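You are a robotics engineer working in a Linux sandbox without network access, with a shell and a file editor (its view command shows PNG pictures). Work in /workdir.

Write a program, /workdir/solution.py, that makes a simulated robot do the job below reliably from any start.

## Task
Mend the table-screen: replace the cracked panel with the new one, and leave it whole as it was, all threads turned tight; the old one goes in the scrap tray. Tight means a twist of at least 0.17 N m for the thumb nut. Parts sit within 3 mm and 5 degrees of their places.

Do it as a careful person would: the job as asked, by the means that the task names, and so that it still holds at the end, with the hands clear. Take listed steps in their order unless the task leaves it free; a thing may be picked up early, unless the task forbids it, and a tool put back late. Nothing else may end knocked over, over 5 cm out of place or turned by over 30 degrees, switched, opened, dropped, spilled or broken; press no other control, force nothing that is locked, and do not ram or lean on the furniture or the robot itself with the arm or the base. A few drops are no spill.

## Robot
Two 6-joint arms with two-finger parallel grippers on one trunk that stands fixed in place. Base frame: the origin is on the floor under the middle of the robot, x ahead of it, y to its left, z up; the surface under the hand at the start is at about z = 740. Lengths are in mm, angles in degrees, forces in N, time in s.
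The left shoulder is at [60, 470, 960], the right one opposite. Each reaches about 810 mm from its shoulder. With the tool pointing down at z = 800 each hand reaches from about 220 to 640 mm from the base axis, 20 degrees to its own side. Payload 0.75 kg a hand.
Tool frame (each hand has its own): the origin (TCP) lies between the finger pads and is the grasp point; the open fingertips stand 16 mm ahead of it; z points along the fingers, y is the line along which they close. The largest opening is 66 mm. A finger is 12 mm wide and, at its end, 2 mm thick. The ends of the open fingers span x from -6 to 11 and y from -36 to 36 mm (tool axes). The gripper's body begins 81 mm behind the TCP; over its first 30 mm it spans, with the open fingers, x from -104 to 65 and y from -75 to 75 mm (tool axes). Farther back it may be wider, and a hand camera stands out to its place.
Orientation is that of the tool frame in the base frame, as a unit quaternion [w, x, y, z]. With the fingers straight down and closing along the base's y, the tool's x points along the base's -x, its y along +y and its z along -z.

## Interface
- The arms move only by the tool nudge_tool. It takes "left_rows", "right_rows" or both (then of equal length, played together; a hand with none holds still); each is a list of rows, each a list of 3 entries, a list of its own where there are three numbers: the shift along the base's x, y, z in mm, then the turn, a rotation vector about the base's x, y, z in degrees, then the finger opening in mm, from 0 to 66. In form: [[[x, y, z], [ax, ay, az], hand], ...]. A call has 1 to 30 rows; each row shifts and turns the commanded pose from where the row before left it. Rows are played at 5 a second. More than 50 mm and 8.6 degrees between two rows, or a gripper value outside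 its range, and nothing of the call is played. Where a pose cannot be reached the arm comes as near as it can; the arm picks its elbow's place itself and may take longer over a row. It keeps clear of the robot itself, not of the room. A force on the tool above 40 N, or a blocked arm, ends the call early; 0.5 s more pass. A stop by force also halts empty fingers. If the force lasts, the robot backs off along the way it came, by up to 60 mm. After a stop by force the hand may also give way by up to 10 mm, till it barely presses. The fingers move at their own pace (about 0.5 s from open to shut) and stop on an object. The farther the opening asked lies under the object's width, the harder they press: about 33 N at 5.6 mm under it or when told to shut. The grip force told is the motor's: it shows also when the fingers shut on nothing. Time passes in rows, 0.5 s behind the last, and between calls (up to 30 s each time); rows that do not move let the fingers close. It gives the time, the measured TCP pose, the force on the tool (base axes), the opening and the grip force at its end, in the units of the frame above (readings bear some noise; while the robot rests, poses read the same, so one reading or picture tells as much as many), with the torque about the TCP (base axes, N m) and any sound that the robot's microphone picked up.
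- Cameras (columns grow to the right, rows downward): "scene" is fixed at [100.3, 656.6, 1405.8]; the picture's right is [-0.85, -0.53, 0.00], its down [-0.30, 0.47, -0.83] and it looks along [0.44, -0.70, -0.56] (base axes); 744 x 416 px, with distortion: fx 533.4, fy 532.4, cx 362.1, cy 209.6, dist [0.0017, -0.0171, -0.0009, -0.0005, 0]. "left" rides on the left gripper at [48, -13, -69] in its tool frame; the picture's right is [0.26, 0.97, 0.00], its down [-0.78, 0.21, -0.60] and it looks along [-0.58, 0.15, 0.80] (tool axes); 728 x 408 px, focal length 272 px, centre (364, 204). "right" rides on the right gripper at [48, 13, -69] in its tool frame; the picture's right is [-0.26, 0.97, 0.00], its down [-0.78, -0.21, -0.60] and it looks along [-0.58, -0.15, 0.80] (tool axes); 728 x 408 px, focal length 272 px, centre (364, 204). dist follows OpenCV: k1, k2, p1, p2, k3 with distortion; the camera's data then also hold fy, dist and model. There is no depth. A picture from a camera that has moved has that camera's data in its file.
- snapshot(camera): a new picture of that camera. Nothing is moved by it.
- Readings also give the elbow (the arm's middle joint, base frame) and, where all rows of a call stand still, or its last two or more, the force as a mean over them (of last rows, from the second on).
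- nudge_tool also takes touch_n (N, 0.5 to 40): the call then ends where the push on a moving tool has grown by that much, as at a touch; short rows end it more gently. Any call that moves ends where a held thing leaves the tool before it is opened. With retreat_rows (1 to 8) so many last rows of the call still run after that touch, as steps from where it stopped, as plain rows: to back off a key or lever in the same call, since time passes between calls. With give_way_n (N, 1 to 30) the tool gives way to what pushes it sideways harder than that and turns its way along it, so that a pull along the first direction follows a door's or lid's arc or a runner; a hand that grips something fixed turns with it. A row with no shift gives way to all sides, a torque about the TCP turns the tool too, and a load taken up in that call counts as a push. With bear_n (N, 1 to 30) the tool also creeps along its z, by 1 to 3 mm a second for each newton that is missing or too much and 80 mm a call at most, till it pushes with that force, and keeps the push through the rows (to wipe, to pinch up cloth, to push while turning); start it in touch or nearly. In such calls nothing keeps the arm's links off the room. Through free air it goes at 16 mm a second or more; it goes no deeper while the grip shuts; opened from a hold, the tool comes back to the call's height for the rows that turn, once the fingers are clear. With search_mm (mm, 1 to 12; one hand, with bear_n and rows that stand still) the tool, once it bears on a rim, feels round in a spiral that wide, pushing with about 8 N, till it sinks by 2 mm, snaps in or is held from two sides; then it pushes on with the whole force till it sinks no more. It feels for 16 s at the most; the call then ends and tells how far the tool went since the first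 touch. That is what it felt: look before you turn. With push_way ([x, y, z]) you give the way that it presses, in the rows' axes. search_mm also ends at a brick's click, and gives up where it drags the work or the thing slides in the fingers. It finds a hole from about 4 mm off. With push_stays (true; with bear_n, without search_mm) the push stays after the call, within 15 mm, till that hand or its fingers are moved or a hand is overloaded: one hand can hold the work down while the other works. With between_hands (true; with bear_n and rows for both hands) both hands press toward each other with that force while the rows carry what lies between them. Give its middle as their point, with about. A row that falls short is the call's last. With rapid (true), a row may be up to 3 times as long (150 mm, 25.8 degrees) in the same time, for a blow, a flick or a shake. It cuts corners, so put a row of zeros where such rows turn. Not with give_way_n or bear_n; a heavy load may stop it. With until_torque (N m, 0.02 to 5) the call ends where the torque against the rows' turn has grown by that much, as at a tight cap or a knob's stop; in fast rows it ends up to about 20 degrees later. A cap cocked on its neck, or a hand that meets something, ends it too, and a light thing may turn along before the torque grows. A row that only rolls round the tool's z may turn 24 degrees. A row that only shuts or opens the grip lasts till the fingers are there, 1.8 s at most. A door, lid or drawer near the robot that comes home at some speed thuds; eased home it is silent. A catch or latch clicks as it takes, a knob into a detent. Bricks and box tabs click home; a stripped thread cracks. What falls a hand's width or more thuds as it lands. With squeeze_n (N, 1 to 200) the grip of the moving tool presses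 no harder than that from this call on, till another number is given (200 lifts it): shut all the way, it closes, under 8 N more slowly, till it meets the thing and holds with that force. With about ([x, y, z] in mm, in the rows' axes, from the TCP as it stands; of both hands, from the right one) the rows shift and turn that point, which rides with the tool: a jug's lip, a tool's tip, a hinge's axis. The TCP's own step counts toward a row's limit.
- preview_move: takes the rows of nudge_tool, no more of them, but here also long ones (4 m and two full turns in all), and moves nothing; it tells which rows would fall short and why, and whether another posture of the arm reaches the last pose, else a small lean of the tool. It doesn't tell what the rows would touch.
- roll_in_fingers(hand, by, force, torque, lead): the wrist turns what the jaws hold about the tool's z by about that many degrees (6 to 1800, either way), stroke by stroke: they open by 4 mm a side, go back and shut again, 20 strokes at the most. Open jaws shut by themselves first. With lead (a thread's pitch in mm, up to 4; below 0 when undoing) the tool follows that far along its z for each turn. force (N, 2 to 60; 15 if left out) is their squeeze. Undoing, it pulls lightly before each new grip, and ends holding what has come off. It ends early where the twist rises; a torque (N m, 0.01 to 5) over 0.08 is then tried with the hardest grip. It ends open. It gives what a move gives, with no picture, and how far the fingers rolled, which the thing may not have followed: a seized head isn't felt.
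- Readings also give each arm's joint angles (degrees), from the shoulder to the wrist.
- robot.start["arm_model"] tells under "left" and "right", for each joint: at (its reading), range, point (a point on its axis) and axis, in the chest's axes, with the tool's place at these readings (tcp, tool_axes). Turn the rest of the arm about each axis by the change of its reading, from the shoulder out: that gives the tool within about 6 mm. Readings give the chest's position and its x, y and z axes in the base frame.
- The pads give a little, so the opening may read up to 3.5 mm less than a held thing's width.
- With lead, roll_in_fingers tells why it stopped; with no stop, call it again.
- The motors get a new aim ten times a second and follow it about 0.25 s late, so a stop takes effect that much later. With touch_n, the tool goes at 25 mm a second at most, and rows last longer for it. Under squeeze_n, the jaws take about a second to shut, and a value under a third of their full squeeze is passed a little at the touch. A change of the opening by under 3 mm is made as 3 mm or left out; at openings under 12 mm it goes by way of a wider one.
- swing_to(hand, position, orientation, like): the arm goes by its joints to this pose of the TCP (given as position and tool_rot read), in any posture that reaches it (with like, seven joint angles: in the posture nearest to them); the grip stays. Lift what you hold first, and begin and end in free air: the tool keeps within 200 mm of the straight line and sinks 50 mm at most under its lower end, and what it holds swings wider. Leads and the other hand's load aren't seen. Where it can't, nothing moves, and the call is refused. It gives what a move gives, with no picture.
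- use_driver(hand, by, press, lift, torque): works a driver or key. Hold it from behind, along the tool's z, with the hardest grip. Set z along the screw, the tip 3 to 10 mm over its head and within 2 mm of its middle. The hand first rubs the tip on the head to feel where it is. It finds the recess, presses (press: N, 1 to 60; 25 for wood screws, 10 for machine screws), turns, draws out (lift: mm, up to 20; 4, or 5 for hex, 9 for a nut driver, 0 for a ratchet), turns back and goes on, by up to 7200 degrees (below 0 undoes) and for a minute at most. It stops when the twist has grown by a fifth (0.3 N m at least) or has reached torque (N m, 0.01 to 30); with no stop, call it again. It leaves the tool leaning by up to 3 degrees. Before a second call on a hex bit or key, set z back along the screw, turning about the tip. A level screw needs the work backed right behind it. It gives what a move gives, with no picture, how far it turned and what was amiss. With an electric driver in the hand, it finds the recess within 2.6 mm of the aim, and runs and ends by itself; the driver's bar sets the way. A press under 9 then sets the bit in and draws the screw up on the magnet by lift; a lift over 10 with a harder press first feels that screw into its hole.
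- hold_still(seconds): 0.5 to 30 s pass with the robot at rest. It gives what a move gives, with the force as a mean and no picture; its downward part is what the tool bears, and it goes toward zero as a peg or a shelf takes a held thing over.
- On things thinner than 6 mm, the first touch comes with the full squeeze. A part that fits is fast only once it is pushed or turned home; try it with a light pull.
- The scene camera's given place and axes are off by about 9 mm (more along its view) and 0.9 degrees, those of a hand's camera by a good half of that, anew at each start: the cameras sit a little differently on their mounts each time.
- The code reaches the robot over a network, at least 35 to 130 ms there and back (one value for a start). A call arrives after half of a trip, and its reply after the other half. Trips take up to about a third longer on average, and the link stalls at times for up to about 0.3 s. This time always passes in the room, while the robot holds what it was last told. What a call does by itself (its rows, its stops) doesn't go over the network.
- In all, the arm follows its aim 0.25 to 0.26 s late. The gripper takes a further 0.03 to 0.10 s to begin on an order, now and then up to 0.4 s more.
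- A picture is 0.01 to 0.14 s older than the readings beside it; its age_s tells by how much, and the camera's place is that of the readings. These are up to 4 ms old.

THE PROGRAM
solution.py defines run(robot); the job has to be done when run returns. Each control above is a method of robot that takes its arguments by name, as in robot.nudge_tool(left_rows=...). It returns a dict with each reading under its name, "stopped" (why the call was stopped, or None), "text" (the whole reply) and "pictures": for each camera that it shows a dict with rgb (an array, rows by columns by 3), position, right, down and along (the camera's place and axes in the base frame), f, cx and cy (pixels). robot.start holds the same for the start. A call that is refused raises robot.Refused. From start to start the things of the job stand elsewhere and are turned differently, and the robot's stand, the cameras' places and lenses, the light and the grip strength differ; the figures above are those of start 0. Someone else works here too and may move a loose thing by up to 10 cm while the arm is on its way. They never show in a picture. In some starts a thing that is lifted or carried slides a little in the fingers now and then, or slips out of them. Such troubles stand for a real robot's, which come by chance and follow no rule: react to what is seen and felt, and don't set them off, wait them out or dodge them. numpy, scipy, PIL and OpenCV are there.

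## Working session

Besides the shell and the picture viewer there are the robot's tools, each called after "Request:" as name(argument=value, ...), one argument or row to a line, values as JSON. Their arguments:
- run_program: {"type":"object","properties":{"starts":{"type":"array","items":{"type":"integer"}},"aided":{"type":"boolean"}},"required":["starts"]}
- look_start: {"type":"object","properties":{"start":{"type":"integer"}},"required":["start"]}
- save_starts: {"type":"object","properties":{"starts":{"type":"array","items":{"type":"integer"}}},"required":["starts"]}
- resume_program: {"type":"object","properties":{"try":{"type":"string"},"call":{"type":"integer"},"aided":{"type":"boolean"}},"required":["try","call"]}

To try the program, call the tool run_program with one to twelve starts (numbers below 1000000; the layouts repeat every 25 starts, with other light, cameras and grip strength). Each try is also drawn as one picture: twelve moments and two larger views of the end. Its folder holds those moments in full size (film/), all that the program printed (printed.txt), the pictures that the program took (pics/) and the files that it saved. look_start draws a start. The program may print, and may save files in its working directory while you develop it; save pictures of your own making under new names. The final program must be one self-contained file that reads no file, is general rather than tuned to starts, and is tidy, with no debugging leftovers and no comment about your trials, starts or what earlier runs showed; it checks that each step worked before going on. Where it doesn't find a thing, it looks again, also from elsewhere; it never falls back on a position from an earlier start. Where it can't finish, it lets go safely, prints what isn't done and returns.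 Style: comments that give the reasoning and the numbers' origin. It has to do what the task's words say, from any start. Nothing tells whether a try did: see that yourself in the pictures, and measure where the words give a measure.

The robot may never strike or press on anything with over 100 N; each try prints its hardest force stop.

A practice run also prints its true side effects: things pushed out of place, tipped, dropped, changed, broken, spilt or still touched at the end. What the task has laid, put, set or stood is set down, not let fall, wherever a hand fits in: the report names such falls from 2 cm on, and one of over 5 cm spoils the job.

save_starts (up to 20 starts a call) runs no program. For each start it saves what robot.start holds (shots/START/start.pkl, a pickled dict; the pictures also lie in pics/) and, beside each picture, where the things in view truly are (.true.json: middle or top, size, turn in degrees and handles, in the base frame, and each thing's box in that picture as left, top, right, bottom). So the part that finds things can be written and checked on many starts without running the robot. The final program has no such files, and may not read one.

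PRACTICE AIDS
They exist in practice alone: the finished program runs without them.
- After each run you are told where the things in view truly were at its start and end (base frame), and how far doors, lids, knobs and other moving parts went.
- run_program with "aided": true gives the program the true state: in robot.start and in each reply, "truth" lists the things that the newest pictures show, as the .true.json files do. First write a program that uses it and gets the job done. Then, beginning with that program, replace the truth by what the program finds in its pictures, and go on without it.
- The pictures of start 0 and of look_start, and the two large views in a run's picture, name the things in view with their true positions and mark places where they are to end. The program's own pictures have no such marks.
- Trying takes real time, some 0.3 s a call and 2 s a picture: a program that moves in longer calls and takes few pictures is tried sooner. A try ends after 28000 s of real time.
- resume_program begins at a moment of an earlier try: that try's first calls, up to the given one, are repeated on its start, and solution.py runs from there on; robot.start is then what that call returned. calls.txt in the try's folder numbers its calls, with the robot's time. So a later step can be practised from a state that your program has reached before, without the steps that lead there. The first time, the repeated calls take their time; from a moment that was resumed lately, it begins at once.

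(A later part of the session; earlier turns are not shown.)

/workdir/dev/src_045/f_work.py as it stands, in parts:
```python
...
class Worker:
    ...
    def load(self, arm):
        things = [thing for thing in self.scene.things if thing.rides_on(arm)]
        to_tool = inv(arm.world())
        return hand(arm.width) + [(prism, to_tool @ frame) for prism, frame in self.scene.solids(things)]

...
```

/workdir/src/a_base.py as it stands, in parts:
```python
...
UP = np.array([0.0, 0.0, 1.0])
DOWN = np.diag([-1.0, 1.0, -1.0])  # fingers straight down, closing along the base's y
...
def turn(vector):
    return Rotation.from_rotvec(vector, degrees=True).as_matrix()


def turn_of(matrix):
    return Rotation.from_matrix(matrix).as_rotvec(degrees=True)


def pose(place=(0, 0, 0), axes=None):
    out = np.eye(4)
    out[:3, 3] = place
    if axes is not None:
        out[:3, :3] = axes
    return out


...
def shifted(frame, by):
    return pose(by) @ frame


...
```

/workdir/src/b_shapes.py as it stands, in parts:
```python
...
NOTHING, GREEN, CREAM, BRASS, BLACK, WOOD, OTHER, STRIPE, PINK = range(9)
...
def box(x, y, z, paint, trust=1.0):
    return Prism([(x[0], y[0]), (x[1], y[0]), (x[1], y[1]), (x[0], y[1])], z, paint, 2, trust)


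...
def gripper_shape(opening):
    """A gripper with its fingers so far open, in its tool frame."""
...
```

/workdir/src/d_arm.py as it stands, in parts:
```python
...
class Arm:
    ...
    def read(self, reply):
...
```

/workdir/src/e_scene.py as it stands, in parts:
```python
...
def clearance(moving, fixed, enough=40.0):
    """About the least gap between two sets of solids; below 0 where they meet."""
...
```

```bash
cd /workdir; cat > /tmp/lim.py <<'E'
import sys; sys.path.insert(0,'dev')
exec(open('dev/lib.py').read())
out=pickle.load(open('runs/052_start5/lim.pkl','rb'))
for side,y,z,base,o,lim,why in out:
    if lim is None or side>0 and 0: continue
    tool=shifted(base,(lim,y,z))
    g=clearance([(p,tool) for p in gripper_shape(66)],[(box((0,160),(-400,400),(780,850),OTHER,0),np.eye(4))],200)
    print(side,y,z,np.round(turn_of(base[:3,:3]@DOWN.T)),o,round(lim),why[:50],'gap %.0f'%g)
E
OMP_NUM_THREADS=1 python3 /tmp/lim.py; cat src/c_camera.py | sed -n 1,255p
```

```text
-1 -70 759 [0. 0. 0.] 44 237 the arm would meet the robot's body gap 2
-1 -70 759 [ 0.  0. 45.] 44 242 the arm would meet the robot's body gap -10
-1 -70 759 [ 0.  0. 90.] 44 253 the arm would meet the robot's body gap 15
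-1 -70 759 [  0.   0. 135.] 44 244 the arm would meet the robot's body gap -10
-1 -70 759 [  0.   0. 180.] 44 170 joint 6 at its end (1 is at the shoulder) gap -20
-1 -70 759 [  0.   0. -90.] 44 254 the arm would meet the robot's body gap 16
-1 -70 780 [0. 0. 0.] 44 206 the arm would meet the robot's body gap -12
-1 -70 780 [ 0.  0. 45.] 44 240 the arm would meet the robot's body gap -1
-1 -70 780 [ 0.  0. 90.] 44 238 the arm would meet the robot's body gap 0
-1 -70 780 [  0.   0. 135.] 44 239 the arm would meet the robot's body gap 1
-1 -70 780 [  0.   0. 180.] 44 170 joint 6 at its end (1 is at the shoulder) gap -15
-1 -70 780 [  0.   0. -90.] 44 238 the arm would meet the robot's body gap -0
-1 -70 800 [0. 0. 0.] 44 197 the arm would meet the robot's body gap 8
-1 -70 800 [ 0.  0. 45.] 44 230 the arm would meet the robot's body gap -2
-1 -70 800 [ 0.  0. 90.] 44 235 the arm would meet the robot's body gap -3
-1 -70 800 [  0.   0. 135.] 44 232 the arm would meet the robot's body gap -0
-1 -70 800 [  0.   0. 180.] 44 170 joint 6 at its end (1 is at the shoulder) gap -14
-1 -70 800 [  0.   0. -90.] 44 235 the arm would meet the robot's body gap -3
-1 -70 820 [0. 0. 0.] 44 193 the arm would meet the robot's body gap 10
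-1 -70 820 [ 0.  0. 45.] 44 222 the arm would meet the robot's body gap -3
-1 -70 820 [ 0.  0. 90.] 44 226 the arm would meet the robot's body gap -3
-1 -70 820 [  0.   0. 135.] 44 221 the arm would meet the robot's body gap -3
-1 -70 820 [  0.   0. 180.] 44 170 joint 6 at its end (1 is at the shoulder) gap -5
-1 -70 820 [  0.   0. -90.] 44 226 the arm would meet the robot's body gap -3
-1 -70 850 [0. 0. 0.] 44 188 the arm would meet the robot's body gap 14
-1 -70 850 [ 0.  0. 45.] 44 210 the arm would meet the robot's body gap 3
-1 -70 850 [ 0.  0. 90.] 44 214 the arm would meet the robot's body gap 0
-1 -70 850 [  0.   0. 135.] 44 206 the arm would meet the robot's body gap 2
-1 -70 850 [  0.   0. 180.] 44 170 joint 6 at its end (1 is at the shoulder) gap 2
-1 -70 850 [  0.   0. -90.] 44 214 the arm would meet the robot's body gap 0
-1 -70 880 [  0.   0. 180.] 44 170 joint 6 at its end (1 is at the shoulder) gap 14
-1 30 759 [0. 0. 0.] 44 238 the arm would meet the robot's body gap 3
-1 30 759 [ 0.  0. 90.] 44 253 the arm would meet the robot's body gap 15
-1 30 759 [  0.   0. -90.] 44 254 the arm would meet the robot's body gap 16
-1 -70 759 [0. 0. 0.] 44 237 the arm would meet the robot's body gap 2
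-1 -70 759 [ 0.  0. 90.] 44 253 the arm would meet the robot's body gap 15
-1 -70 759 [  0.   0. -90.] 44 254 the arm would meet the robot's body gap 16
-1 -200 759 [0. 0. 0.] 44 238 the arm would meet the robot's body gap 3
-1 -200 759 [ 0.  0. 90.] 44 253 the arm would meet the robot's body gap 15
-1 -200 759 [  0.   0. -90.] 44 253 the arm would meet the robot's body gap 15
-1 -300 759 [0. 0. 0.] 44 238 the arm would meet the robot's body gap 3
-1 -300 759 [ 0.  0. 90.] 44 253 the arm would meet the robot's body gap 15
-1 -300 759 [  0.   0. -90.] 44 253 the arm would meet the robot's body gap 15
-1 -400 759 [0. 0. 0.] 44 237 the arm would meet the robot's body gap 2
-1 -400 759 [ 0.  0. 90.] 44 253 the arm would meet the robot's body gap 15
-1 -400 759 [  0.   0. -90.] 44 254 the arm would meet the robot's body gap 16
-1 -70 759 [  0. -15.   0.] 44 262 the arm would meet the robot's body gap -4
-1 -70 759 [-12. -12.  89.] 44 276 the arm would meet the robot's body gap 7
-1 -70 759 [ 12. -12. -89.] 44 276 the arm would meet the robot's body gap 7
-1 -70 759 [0. 8. 0.] 44 199 the arm would meet the robot's body gap -23
-1 -70 759 [ 6.  6. 90.] 44 231 the arm would meet the robot's body gap -2
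-1 -70 759 [ -6.   6. -90.] 44 231 the arm would meet the robot's body gap -2
-1 -70 759 [ 0. 15.  0.] 44 193 the arm would meet the robot's body gap -17
-1 -70 759 [12. 12. 89.] 44 224 the arm would meet the robot's body gap -4
-1 -70 759 [-12.  12. -89.] 44 224 the arm would meet the robot's body gap -4
-1 -70 759 [ 0. 25.  0.] 44 187 the arm would meet the robot's body gap -10
-1 -70 759 [20. 20. 88.] 44 217 the arm would meet the robot's body gap -2
-1 -70 759 [-20.  20. -88.] 44 216 the arm would meet the robot's body gap -3
-1 -70 759 [-12.  12.  89.] 44 254 the arm would meet the robot's body gap 14
-1 -70 759 [-12. -12. -89.] 44 254 the arm would meet the robot's body gap 14
-1 -70 759 [-24.  24.  88.] 44 254 the arm would meet the robot's body gap 14
-1 -70 759 [-24. -24. -88.] 44 254 the arm would meet the robot's body gap 14
-1 -70 759 [ 0.  0. 90.] 10 253 the arm would meet the robot's body gap 15
-1 -70 759 [ 0.  0. 90.] 66 253 the arm would meet the robot's body gap 15
1 -30 759 [0. 0. 0.] 44 238 the arm would meet the robot's body gap 3
1 -30 759 [ 0.  0. 90.] 44 254 the arm would meet the robot's body gap 16
1 -30 759 [  0.   0. -90.] 44 253 the arm would meet the robot's body gap 15
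1 70 759 [0. 0. 0.] 44 237 the arm would meet the robot's body gap 2
1 70 759 [ 0.  0. 90.] 44 254 the arm would meet the robot's body gap 16
1 70 759 [  0.   0. -90.] 44 253 the arm would meet the robot's body gap 15
1 200 759 [0. 0. 0.] 44 238 the arm would meet the robot's body gap 3
1 200 759 [ 0.  0. 90.] 44 254 the arm would meet the robot's body gap 16
1 200 759 [  0.   0. -90.] 44 253 the arm would meet the robot's body gap 15
1 300 759 [0. 0. 0.] 44 238 the arm would meet the robot's body gap 3
1 300 759 [ 0.  0. 90.] 44 253 the arm would meet the robot's body gap 15
1 300 759 [  0.   0. -90.] 44 253 the arm would meet the robot's body gap 15
1 400 759 [0. 0. 0.] 44 237 the arm would meet the robot's body gap 2
1 400 759 [ 0.  0. 90.] 44 254 the arm would meet the robot's body gap 16
1 400 759 [  0.   0. -90.] 44 253 the arm would meet the robot's body gap 15
1 70 759 [  0. -15.   0.] 44 262 the arm would meet the robot's body gap -4
1 70 759 [-12. -12.  89.] 44 276 the arm would meet the robot's body gap 7
1 70 759 [ 12. -12. -89.] 44 276 the arm would meet the robot's body gap 7
1 70 759 [0. 8. 0.] 44 199 the arm would meet the robot's body gap -23
1 70 759 [ 6.  6. 90.] 44 231 the arm would meet the robot's body gap -2
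1 70 759 [ -6.   6. -90.] 44 231 the arm would meet the robot's body gap -2
1 70 759 [ 0. 15.  0.] 44 193 the arm would meet the robot's body gap -17
1 70 759 [12. 12. 89.] 44 224 the arm would meet the robot's body gap -4
1 70 759 [-12.  12. -89.] 44 224 the arm would meet the robot's body gap -4
1 70 759 [ 0. 25.  0.] 44 187 the arm would meet the robot's body gap -10
1 70 759 [20. 20. 88.] 44 216 the arm would meet the robot's body gap -3
1 70 759 [-20.  20. -88.] 44 217 the arm would meet the robot's body gap -2
1 70 759 [ 12. -12.  89.] 44 254 the arm would meet the robot's body gap 14
1 70 759 [ 12.  12. -89.] 44 254 the arm would meet the robot's body gap 14
1 70 759 [ 24. -24.  88.] 44 254 the arm would meet the robot's body gap 14
1 70 759 [ 24.  24. -88.] 44 254 the arm would meet the robot's body gap 14
1 70 759 [ 0.  0. 90.] 10 254 the arm would meet the robot's body gap 16
1 70 759 [ 0.  0. 90.] 66 254 the arm would meet the robot's body gap 16
# ---------------------------------------------------------------------------------------------
# Pictures
# ---------------------------------------------------------------------------------------------
# The three straight edges that a finger shows to its own hand's camera (outer, inner and tip),
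# in tool axes for the finger on the +y side of a shut gripper. They were triangulated from
# pictures at several openings. Behind them: which side of each edge is the finger.
FINGER_EDGES = np.array([[[8.56, 2.21, 15], [16.71, 19.36, -25]],
                         [[-1.15, -0.14, 15], [-23.32, 6.07, -45]],
                         [[7.5, -0.04, 15.34], [-1.0, -0.21, 14.96]]])
FINGER_SIDES = np.array([1, -1, -1])
FINGER_HULLS = [np.array([[8.6, 2.2, 15.3], [8.6, 0, 15.3], [-1.2, -0.2, 15.3], [-1.2, 2.2, 15.3],
                          [-27, 7, -55], [17.5, 21, -29], [17.5, 4.5, -29], [-27, 33, -55]]),
                np.array([[17.5, 21, -29], [17.5, 4.5, -29], [-27, 7, -55], [24, 6, -42],
                          [24, 27, -42], [24, 6, -58], [24, 45, -52], [-27, 45, -62],
                          [-27, 7, -75], [10, 7, -70]])]
TIP = 15.5  # the fingertips' way ahead of the TCP


def finger(points, side, opening):
    return (points + [0, opening / 2, 0]) * [1, side, 1]


def sample(image, pixels):
    return map_coordinates(image, [pixels[..., 1], pixels[..., 0]], order=1, mode="nearest")


def ramp(value, zero, one):
    return np.clip((value - zero) / (one - zero), 0, 1)


class Camera:
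    """A hand's camera: its lens, and its mount (its pose in the tool frame)."""

    def __init__(self, picture, tool):
        axes = Rotation.from_matrix(np.c_[picture["right"], picture["down"], picture["along"]])
        self.told = inv(tool) @ pose(picture["position"], axes.as_matrix())
        self.mount = self.told
        self.f = picture["f"]
        self.centre = np.array([picture["cx"], picture["cy"]]) - 0.5
        self.size = np.array(picture["rgb"].shape[1::-1])
        self.table = None  # the colour in which it shows the table

    def learn_table(self, shots):
        """Take the wooden table's colour from pictures (rgb, the tool's pose) of its middle."""
        x, y = np.mgrid[290:430:5.0, -150:300:5.0].reshape(2, -1)
        colours = []
        for rgb, tool in shots:
            pixels = self.pixel(apply(inv(tool @ self.mount), np.c_[x, y, np.full_like(x, TABLE)]))
            column, row = np.int32(pixels[((pixels > 0) & (pixels < self.size - 1)).all(1)]).T
            colours.append((cv2.GaussianBlur(rgb.astype(np.float32), (0, 0), 2) + 6)[row, column])
        # Wood is 1.1 to 1.3 times as red as green, and 1.6 to 2.1 times as red as blue.
        colours = np.concatenate(colours)
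        wood = colours[(colours[:, :1] > colours[:, 1:] * [1.03, 1.4]).all(1)]
        if len(wood) < 100:
            raise Trouble("the table isn't seen")
        # Its red is the first to be overexposed, so the hue is taken from where that isn't.
        true = wood[wood[:, 0] <= max(240, np.percentile(wood[:, 0], 10))]
        self.table = np.median(true / true[:, 2:], 0) * np.median(wood[:, 2])

    def pixel(self, points):
        return points[..., :2] / np.maximum(points[..., 2:], 1.0) * self.f + self.centre

    def ray(self, pixels):
        return np.c_[(pixels - self.centre) / self.f, np.ones(len(pixels))]

    def slope(self, points, normals):
        """How far a point's image moves along the normal for a twist in the camera's frame."""
        depth = points[:, 2:]
        pull = self.f / depth * np.c_[normals, -(normals * points[:, :2]).sum(1) / depth[:, 0]]
        return np.c_[np.cross(points, pull) * RAD, pull]

    def finger_mask(self, opening):
        mask = np.zeros(self.size[::-1], np.uint8)
        for side in (1, -1):
            for hull in FINGER_HULLS:
                points = apply(inv(self.mount), finger(hull, side, opening))
                points[:, 2] = np.maximum(points[:, 2], 6)
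                cv2.fillConvexPoly(mask, cv2.convexHull(np.int32(self.pixel(points))), 1)
        return cv2.dilate(mask, cv2.getStructuringElement(cv2.MORPH_ELLIPSE, (9, 9)))

    def _finger_points(self, mount, opening):
        """Points on the fingers' edges (camera frame), with the image normals that point out."""
        points, normals = [], []
        for side in (1, -1):
            for edge, inside, count in zip(FINGER_EDGES, FINGER_SIDES, (30, 30, 8)):
                a, b = apply(inv(mount), finger(edge, side, opening))
                along = self.pixel(b) - self.pixel(a)
                points.append(a + (b - a) * np.linspace(0.06, 0.9, count)[:, None])
                normals.append(np.tile(along[::-1] * [1, -1] * inside * side / norm(along), (count, 1)))
        return np.concatenate(points), np.concatenate(normals)

    def calibrate(self, shots):
        """Find the true mount from pictures (rgb, opening) of the hand's own open fingers."""
        greys = [(cv2.GaussianBlur(rgb.astype(np.float32).mean(2), (0, 0), 0.6), opening)
                 for rgb, opening in shots]
        # The mount is off by some 5 mm, most along the view: first try all shifts to 3 times that.
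        across = np.arange(-11, 11.1, 1.0)
        shifts = np.stack(np.meshgrid(across, across, np.arange(-18, 18.1, 2)), -1).reshape(-1, 3)
        score = 0
        for grey, opening in greys:
            points, normals = (part[::3] for part in self._finger_points(self.told, opening))
            dark = np.minimum(cv2.GaussianBlur(grey, (0, 0), 1), 110)
            at = self.pixel(points - shifts[:, None])
            score = score + (sample(dark, at + 3 * normals) - sample(dark, at - 3 * normals)).sum(1)
        off = np.r_[0, 0, 0, shifts[score.argmax()]]
        prior = np.diag(1 / np.array([0.35, 0.35, 0.35, 4, 4, 6]) ** 2)
        for reach in (6, 4, 3, 2, 2, 2):
            hessian, gradient, misses = prior.copy(), prior @ off, []
            for grey, opening in greys:
                points, normals = self._finger_points(twisted(self.told, off), opening)
                steps = np.arange(-reach - 2, reach + 2.1, 0.25)
                profile = sample(grey, self.pixel(points)[:, None] + steps[:, None] * normals[:, None])
                rise = np.gradient(profile, axis=1) * 4
                peak = rise[:, 8:-8].argmax(1) + 8
                rows, window = np.arange(len(points))[:, None], peak[:, None] + np.arange(-5, 6)
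                top = rise[rows, window]
                weight = np.maximum(top - 0.4 * top[:, 5:6], 0) + 1e-9
                miss = (weight * steps[window]).sum(1) / weight.sum(1)
                good = (top[:, 5] > 8) & (profile[rows[:, 0], peak - 8] < 95)
                slope = self.slope(points, normals)
                trust = good / (0.4 ** 2 + (2 * miss / reach) ** 2 * 0.64)
                hessian += slope.T @ (slope * trust[:, None])
                gradient += slope.T @ (trust * miss)
                misses.append(np.where(good, np.abs(miss), 9))
            off = off - np.linalg.solve(hessian, gradient)
        self.mount = twisted(self.told, off)
        return np.mean(np.concatenate(misses) < 0.6)


class Shot:
    """One picture, with how much each pixel looks like each paint (0 to 1)."""

    def __init__(self, camera, rgb, opening):
        self.camera = camera
        self.rgb = rgb.astype(np.float32)
        self.mask = camera.finger_mask(opening)
        soft = cv2.GaussianBlur(self.rgb, (0, 0), 0.8) + 6
        # Colours are taken against the table's, as a = log green/red and b = log green/blue. So
        # measured, (a, b) is (0.34, 0) for the green paint, (-0.04, 0.35) for brass, (0.17, -0.35)
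        # for paper and the black tray, (0.1, -0.08) for a panel in the shade, (0.15, -0.22) for
        # one in the light, and (-0.25, -0.3) for its petals.
        red, light, blue = np.moveaxis(np.log(soft / camera.table), 2, 0)
        a, b = light - red, light - blue
        # Overexposed red would make the table look pale. For wood and panels alike, a is -b / 2.
        a -= ramp(soft[..., 0], 245, 255) * np.maximum(a + b / 2, 0) * ramp(soft[..., 1], 250, 240)
        plain = ramp(a - 0.1 * np.maximum(light, 0), 0.025, 0.06) * ramp(b, 0.13, 0.05)
        petal = ramp(a + b, -0.14, -0.2) * ramp(a, -0.38, -0.32)
        cream = (np.maximum(plain, petal) * ramp(a, 0.28, 0.21) * ramp(b - a / 3, -0.35, -0.31)
                 * ramp(light, -1.3, -1.0))
        # The panel's top edge is often overexposed to white. So is paper, but that is wide.
        white = np.float32(ramp(soft.min(2), 185, 215))
        white -= 0.45 * cv2.morphologyEx(white, cv2.MORPH_OPEN, np.ones((21, 21), np.uint8))
        # Where the lamp is mirrored in a nut, its top is bright yellow or white: a bright patch
        # that borders on brass is brass too.
        brass = np.float32(ramp(a + b, 0.09, 0.19) * ramp(a, 0.24, 0.17))
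        bright = np.float32(ramp((soft / soft.max((0, 1)))[..., :2].min(2), 0.8, 0.88))
        glare = cv2.dilate(cv2.erode(brass, np.ones((3, 3), np.uint8)), np.ones((9, 9), np.uint8))
        for _ in range(45):
            glare = np.minimum(cv2.dilate(glare, np.ones((3, 3), np.uint8)), bright)
        # A panel's top, up to 30 px wide, has 1.5 times the blue of the table or the holder beside it.
        stripe = cv2.morphologyEx(np.float32(blue), cv2.MORPH_TOPHAT, np.ones((35, 35), np.uint8))
        self.paint = {
            STRIPE: ramp(stripe, 0.15, 0.4) * ramp(blue, -0.05, 0.2),
            PINK: ramp(a, 0.02, -0.08) * ramp(b, -0.06, -0.14),
            GREEN: ramp(a, 0.21, 0.29) * ramp(b, -0.24, -0.15),
            CREAM: np.maximum(cream, white),
            BRASS: np.maximum(brass, glare),
            BLACK: (ramp(np.hypot(a - 0.16, b + 0.33) - 0.15 * ramp(light, -0.75, -1.15), 0.22, 0.12)
                    * ramp(light, -0.1, -0.35)),
            WOOD: ramp(np.abs(a + 0.02), 0.14, 0.09) * ramp(np.abs(b), 0.24, 0.18)}

    def free(self, pixels, border=4):
        """Which pixels lie in the picture and aren't behind the hand's own fingers."""
        inside = ((pixels > border) & (pixels < self.camera.size - 1 - border)).all(-1)
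        at = np.int32(np.where(inside[..., None], pixels + 0.5, 0))
        return inside & (self.mask[at[..., 1], at[..., 0]] == 0)

    def petals(self, points):
        """The share of these points (camera frame) that show petals: 0.12 to 0.46 on a panel's flower."""
        pixels = self.camera.pixel(points)
        return (sample(self.paint[PINK], pixels) * sample(self.paint[CREAM], pixels) * self.free(pixels)).mean(-1)

    def find_edges(self, outline, reach):
        """For each outline point, the way (pixels, outward) to its paint's edge, and if found."""
        steps = np.arange(-reach - 2.5, reach + 2.6, 0.5)
        line = outline.pixels[:, None] + steps[:, None] * outline.normals[:, None]
        along = outline.normals[:, None, ::-1] * [-1, 1]
        colour = sum(np.stack([sample(self.rgb[..., c], line + k * along) for c in range(3)], -1)
                     for k in (-1, 0, 1)) / 3
        like = np.zeros(line.shape[:2])
        for paint in np.unique(outline.paint):
            these = outline.paint == paint
            like[these] = sample(self.paint[paint], line[these])
        # The paint says which edge is meant; the colour's half-way point says where it lies.
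        drop = (like[:, :-10] + like[:, 2:-8] - like[:, 8:-2] - like[:, 10:]) / 2 * outline.sign[:, None]
        # The leaflet and its drawings, or a nut's shadow, may have the same paint: there any edge may do.
        mimicked = np.isin(outline.paint, (CREAM, GREEN, BRASS))[:, None]
        drop = np.maximum(drop, 0.4 * mimicked * (np.minimum(like[:, :-10], like[:, 2:-8]) > 0.3))
        change = norm(colour[:, 2:] - colour[:, :-2], axis=2)[:, 4:-4]
        steps = steps[5:-5]
        best = (np.clip(drop, 0, 1) ** 2 * np.sqrt(change) * np.exp(-(steps / reach) ** 2 / 4)).argmax(1)
        rows = np.arange(len(best))
        window = colour[rows[:, None], best[:, None] + np.arange(11)]
        contrast = window[:, -2:].mean(1) - window[:, :2].mean(1)
        rise = np.diff((window * contrast[:, None]).sum(2), axis=1)
        weight = np.maximum(rise - 0.35 * rise.max(1, keepdims=True), 0) + 1e-9
        way = steps[best] + (weight * (np.arange(10) - 4.5) / 2).sum(1) / weight.sum(1)
        return way, (drop[rows, best] > 0.35) & (norm(contrast, axis=1) > 12)


def first_hit(solids, rays):
    """Depth and index of the first solid (prism, pose in the camera's frame) on each ray."""
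    depth, index = np.full(len(rays), np.inf), np.full(len(rays), -1)
    for k, (prism, frame) in enumerate(solids):
        normals = prism.normals @ frame[:3, :3].T
        facing = rays @ normals.T
        facing[np.abs(facing) < 1e-9] = 1e-9
        cut = (prism.levels + normals @ frame[:3, 3]) / facing
        enter = np.where(facing < 0, cut, 0).max(1)
        hit = (enter > 0) & (enter < np.where(facing > 0, cut, np.inf).min(1)) & (enter < depth)
        depth[hit], index[hit] = enter[hit], k
    return depth, index


class Outline:
    """The points of some solids' outlines at which a change of paint ought to be seen."""

    def __init__(self, shot, solids, wanted):
        camera, rows = shot.camera, [np.zeros((0, 7))]
        for k in wanted:
            prism, frame = solids[k]
            front = prism.levels + prism.normals @ frame[:3, :3].T @ frame[:3, 3] < 0
            rim = front[prism.faces[:, 0]] != front[prism.faces[:, 1]]
            points, steps = apply(frame, prism.points[rim]), prism.steps[rim] @ frame[:3, :3].T
            plane = np.cross(points, steps)
            plane *= -np.sign(plane @ apply(frame, prism.middle))[:, None]
            length = norm(camera.pixel(points + steps) - camera.pixel(points), axis=1)
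            rows.append(np.c_[points, plane[:, :2] / (norm(plane[:, :2], axis=1)[:, None] + 1e-9),
                              prism.trust * np.minimum(1, length / 5), np.full(len(points), k)])
        rows = np.concatenate(rows)
        rows = rows[(rows[:, 2] > 20) & (rows[:, 5] > 0.03) & shot.free(camera.pixel(rows[:, :3]))]
        pixels, normals, solid = camera.pixel(rows[:, :3]), rows[:, 3:5], rows[:, 6].astype(int)
        paints = np.array([prism.paint for prism, _ in solids] + [NOTHING])
        (_, inner), (_, edge), (beyond, outer), (_, farther) = (
            first_hit(solids, camera.ray(pixels + way * normals)) for way in (-3, -0.3, 0.5, 3))
        own, other = paints[solid], paints[outer]
        keep = ((edge == solid) & (paints[inner] == own) & (other != own) & (other != OTHER)
                & (paints[farther] == other) & (beyond > rows[:, 2] - 2.5))
        self.points, self.pixels, self.normals = rows[keep, :3], pixels[keep], normals[keep]
        self.weight, self.solid = rows[keep, 5], solid[keep]
        # Green is the surest paint, so an edge against green is sought as the start of green.
        self.paint = np.where(other == GREEN, GREEN, own)[keep]
        self.sign = np.where(other == GREEN, -1, 1)[keep]
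```

```bash
cd /workdir; cat > /tmp/lim2.py <<'E'
import sys; sys.path.insert(0,'dev')
exec(open('dev/lib.py').read())
from scipy.optimize import differential_evolution
out=pickle.load(open('runs/052_start5/lim.pkl','rb'))
D=[(z,base,lim) for side,y,z,base,o,lim,why in out if side<0 and y==-70 and o==44 and lim and 'body' in why]
D.append((759,pose(axes=turn(UP*180)@DOWN),205))
def pts(p):
    # rectangles (x0,x1,y half) at tips, at the fingers' roots, and the body
    t0,t1,ty,r0,r1,ry,b0,b1,by,zb,X,Z=p
    s=np.linspace(0,1,25)[:,None]; P=[]
    for xa,xb,xc in((t0,r0,b0),(t1,r1,b1)):
        for sy in(1,-1):
            a,b,c,d=np.array([xa,sy*ty,16]),np.array([xb,sy*ry,zb]),np.array([xc,sy*by,zb]),np.array([xc,sy*by,-150])
            P+=[a+(b-a)*s,b+(c-b)*s,c+(d-c)*s]
    return np.concatenate(P),X,Z
def lims(p):
    P,X,Z=pts(p); o=[]
    for z,base,lim in D:
        Q=P@base[:3,:3].T; m=Q[:,2]+z<Z; o.append(X-Q[m,0].min() if m.any() else 0)
    return np.array(o)
L=np.array([d[2] for d in D])
def cost(p):
    e=lims(p)-L; return (np.where(e<0,3,1)*np.abs(e)).mean()
r=differential_evolution(cost,[(-25,0),(5,30),(35,55),(-45,-10),(10,45),(55,85),(-110,-20),(20,80),(60,90),(-95,-70),(165,176),(835,860)],seed=0,maxiter=150,popsize=10,tol=1e-4,polish=False)
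print(np.round(r.x),r.fun)
for (z,base,lim),l in zip(D,lims(np.round(r.x))): print(z,np.round(turn_of(base[:3,:3]@DOWN.T)),round(lim),round(l-lim))
E
time OMP_NUM_THREADS=1 python3 /tmp/lim2.py
```

```text
[ -6.  12.  39. -29.  34.  71. -22.  62.  78. -76. 176. 838.] 2.386975600864748
759 [0. 0. 0.] 237 1
759 [ 0.  0. 45.] 242 33
759 [ 0.  0. 90.] 253 1
759 [  0.   0. 135.] 244 3
759 [  0.   0. -90.] 254 0
780 [0. 0. 0.] 206 -1
780 [ 0.  0. 45.] 240 2
780 [ 0.  0. 90.] 238 2
780 [  0.   0. 135.] 239 0
780 [  0.   0. -90.] 238 2
800 [0. 0. 0.] 197 4
800 [ 0.  0. 45.] 230 4
800 [ 0.  0. 90.] 235 -1
800 [  0.   0. 135.] 232 -1
800 [  0.   0. -90.] 235 -1
820 [0. 0. 0.] 193 2
820 [ 0.  0. 45.] 222 3
820 [ 0.  0. 90.] 226 0
820 [  0.   0. 135.] 221 0
820 [  0.   0. -90.] 226 0
850 [0. 0. 0.] 188 1
850 [ 0.  0. 45.] 210 4
850 [ 0.  0. 90.] 214 2
850 [  0.   0. 135.] 206 3
850 [  0.   0. -90.] 214 2
759 [0. 0. 0.] 237 1
759 [ 0.  0. 90.] 253 1
759 [  0.   0. -90.] 254 0
759 [  0. -15.   0.] 262 -1
759 [-12. -12.  89.] 276 1
759 [ 12. -12. -89.] 276 1
759 [0. 8. 0.] 199 0
759 [ 6.  6. 90.] 231 3
759 [ -6.   6. -90.] 231 3
759 [ 0. 15.  0.] 193 -1
759 [12. 12. 89.] 224 0
759 [-12.  12. -89.] 224 0
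759 [ 0. 25.  0.] 187 7
759 [20. 20. 88.] 217 1
759 [-20.  20. -88.] 216 2
759 [-12.  12.  89.] 254 0
759 [-12. -12. -89.] 254 0
759 [-24.  24.  88.] 254 0
759 [-24. -24. -88.] 254 0
759 [  0.   0. 180.] 205 0
real	0m45.445s
user	0m40.789s
sys	0m0.358s
```

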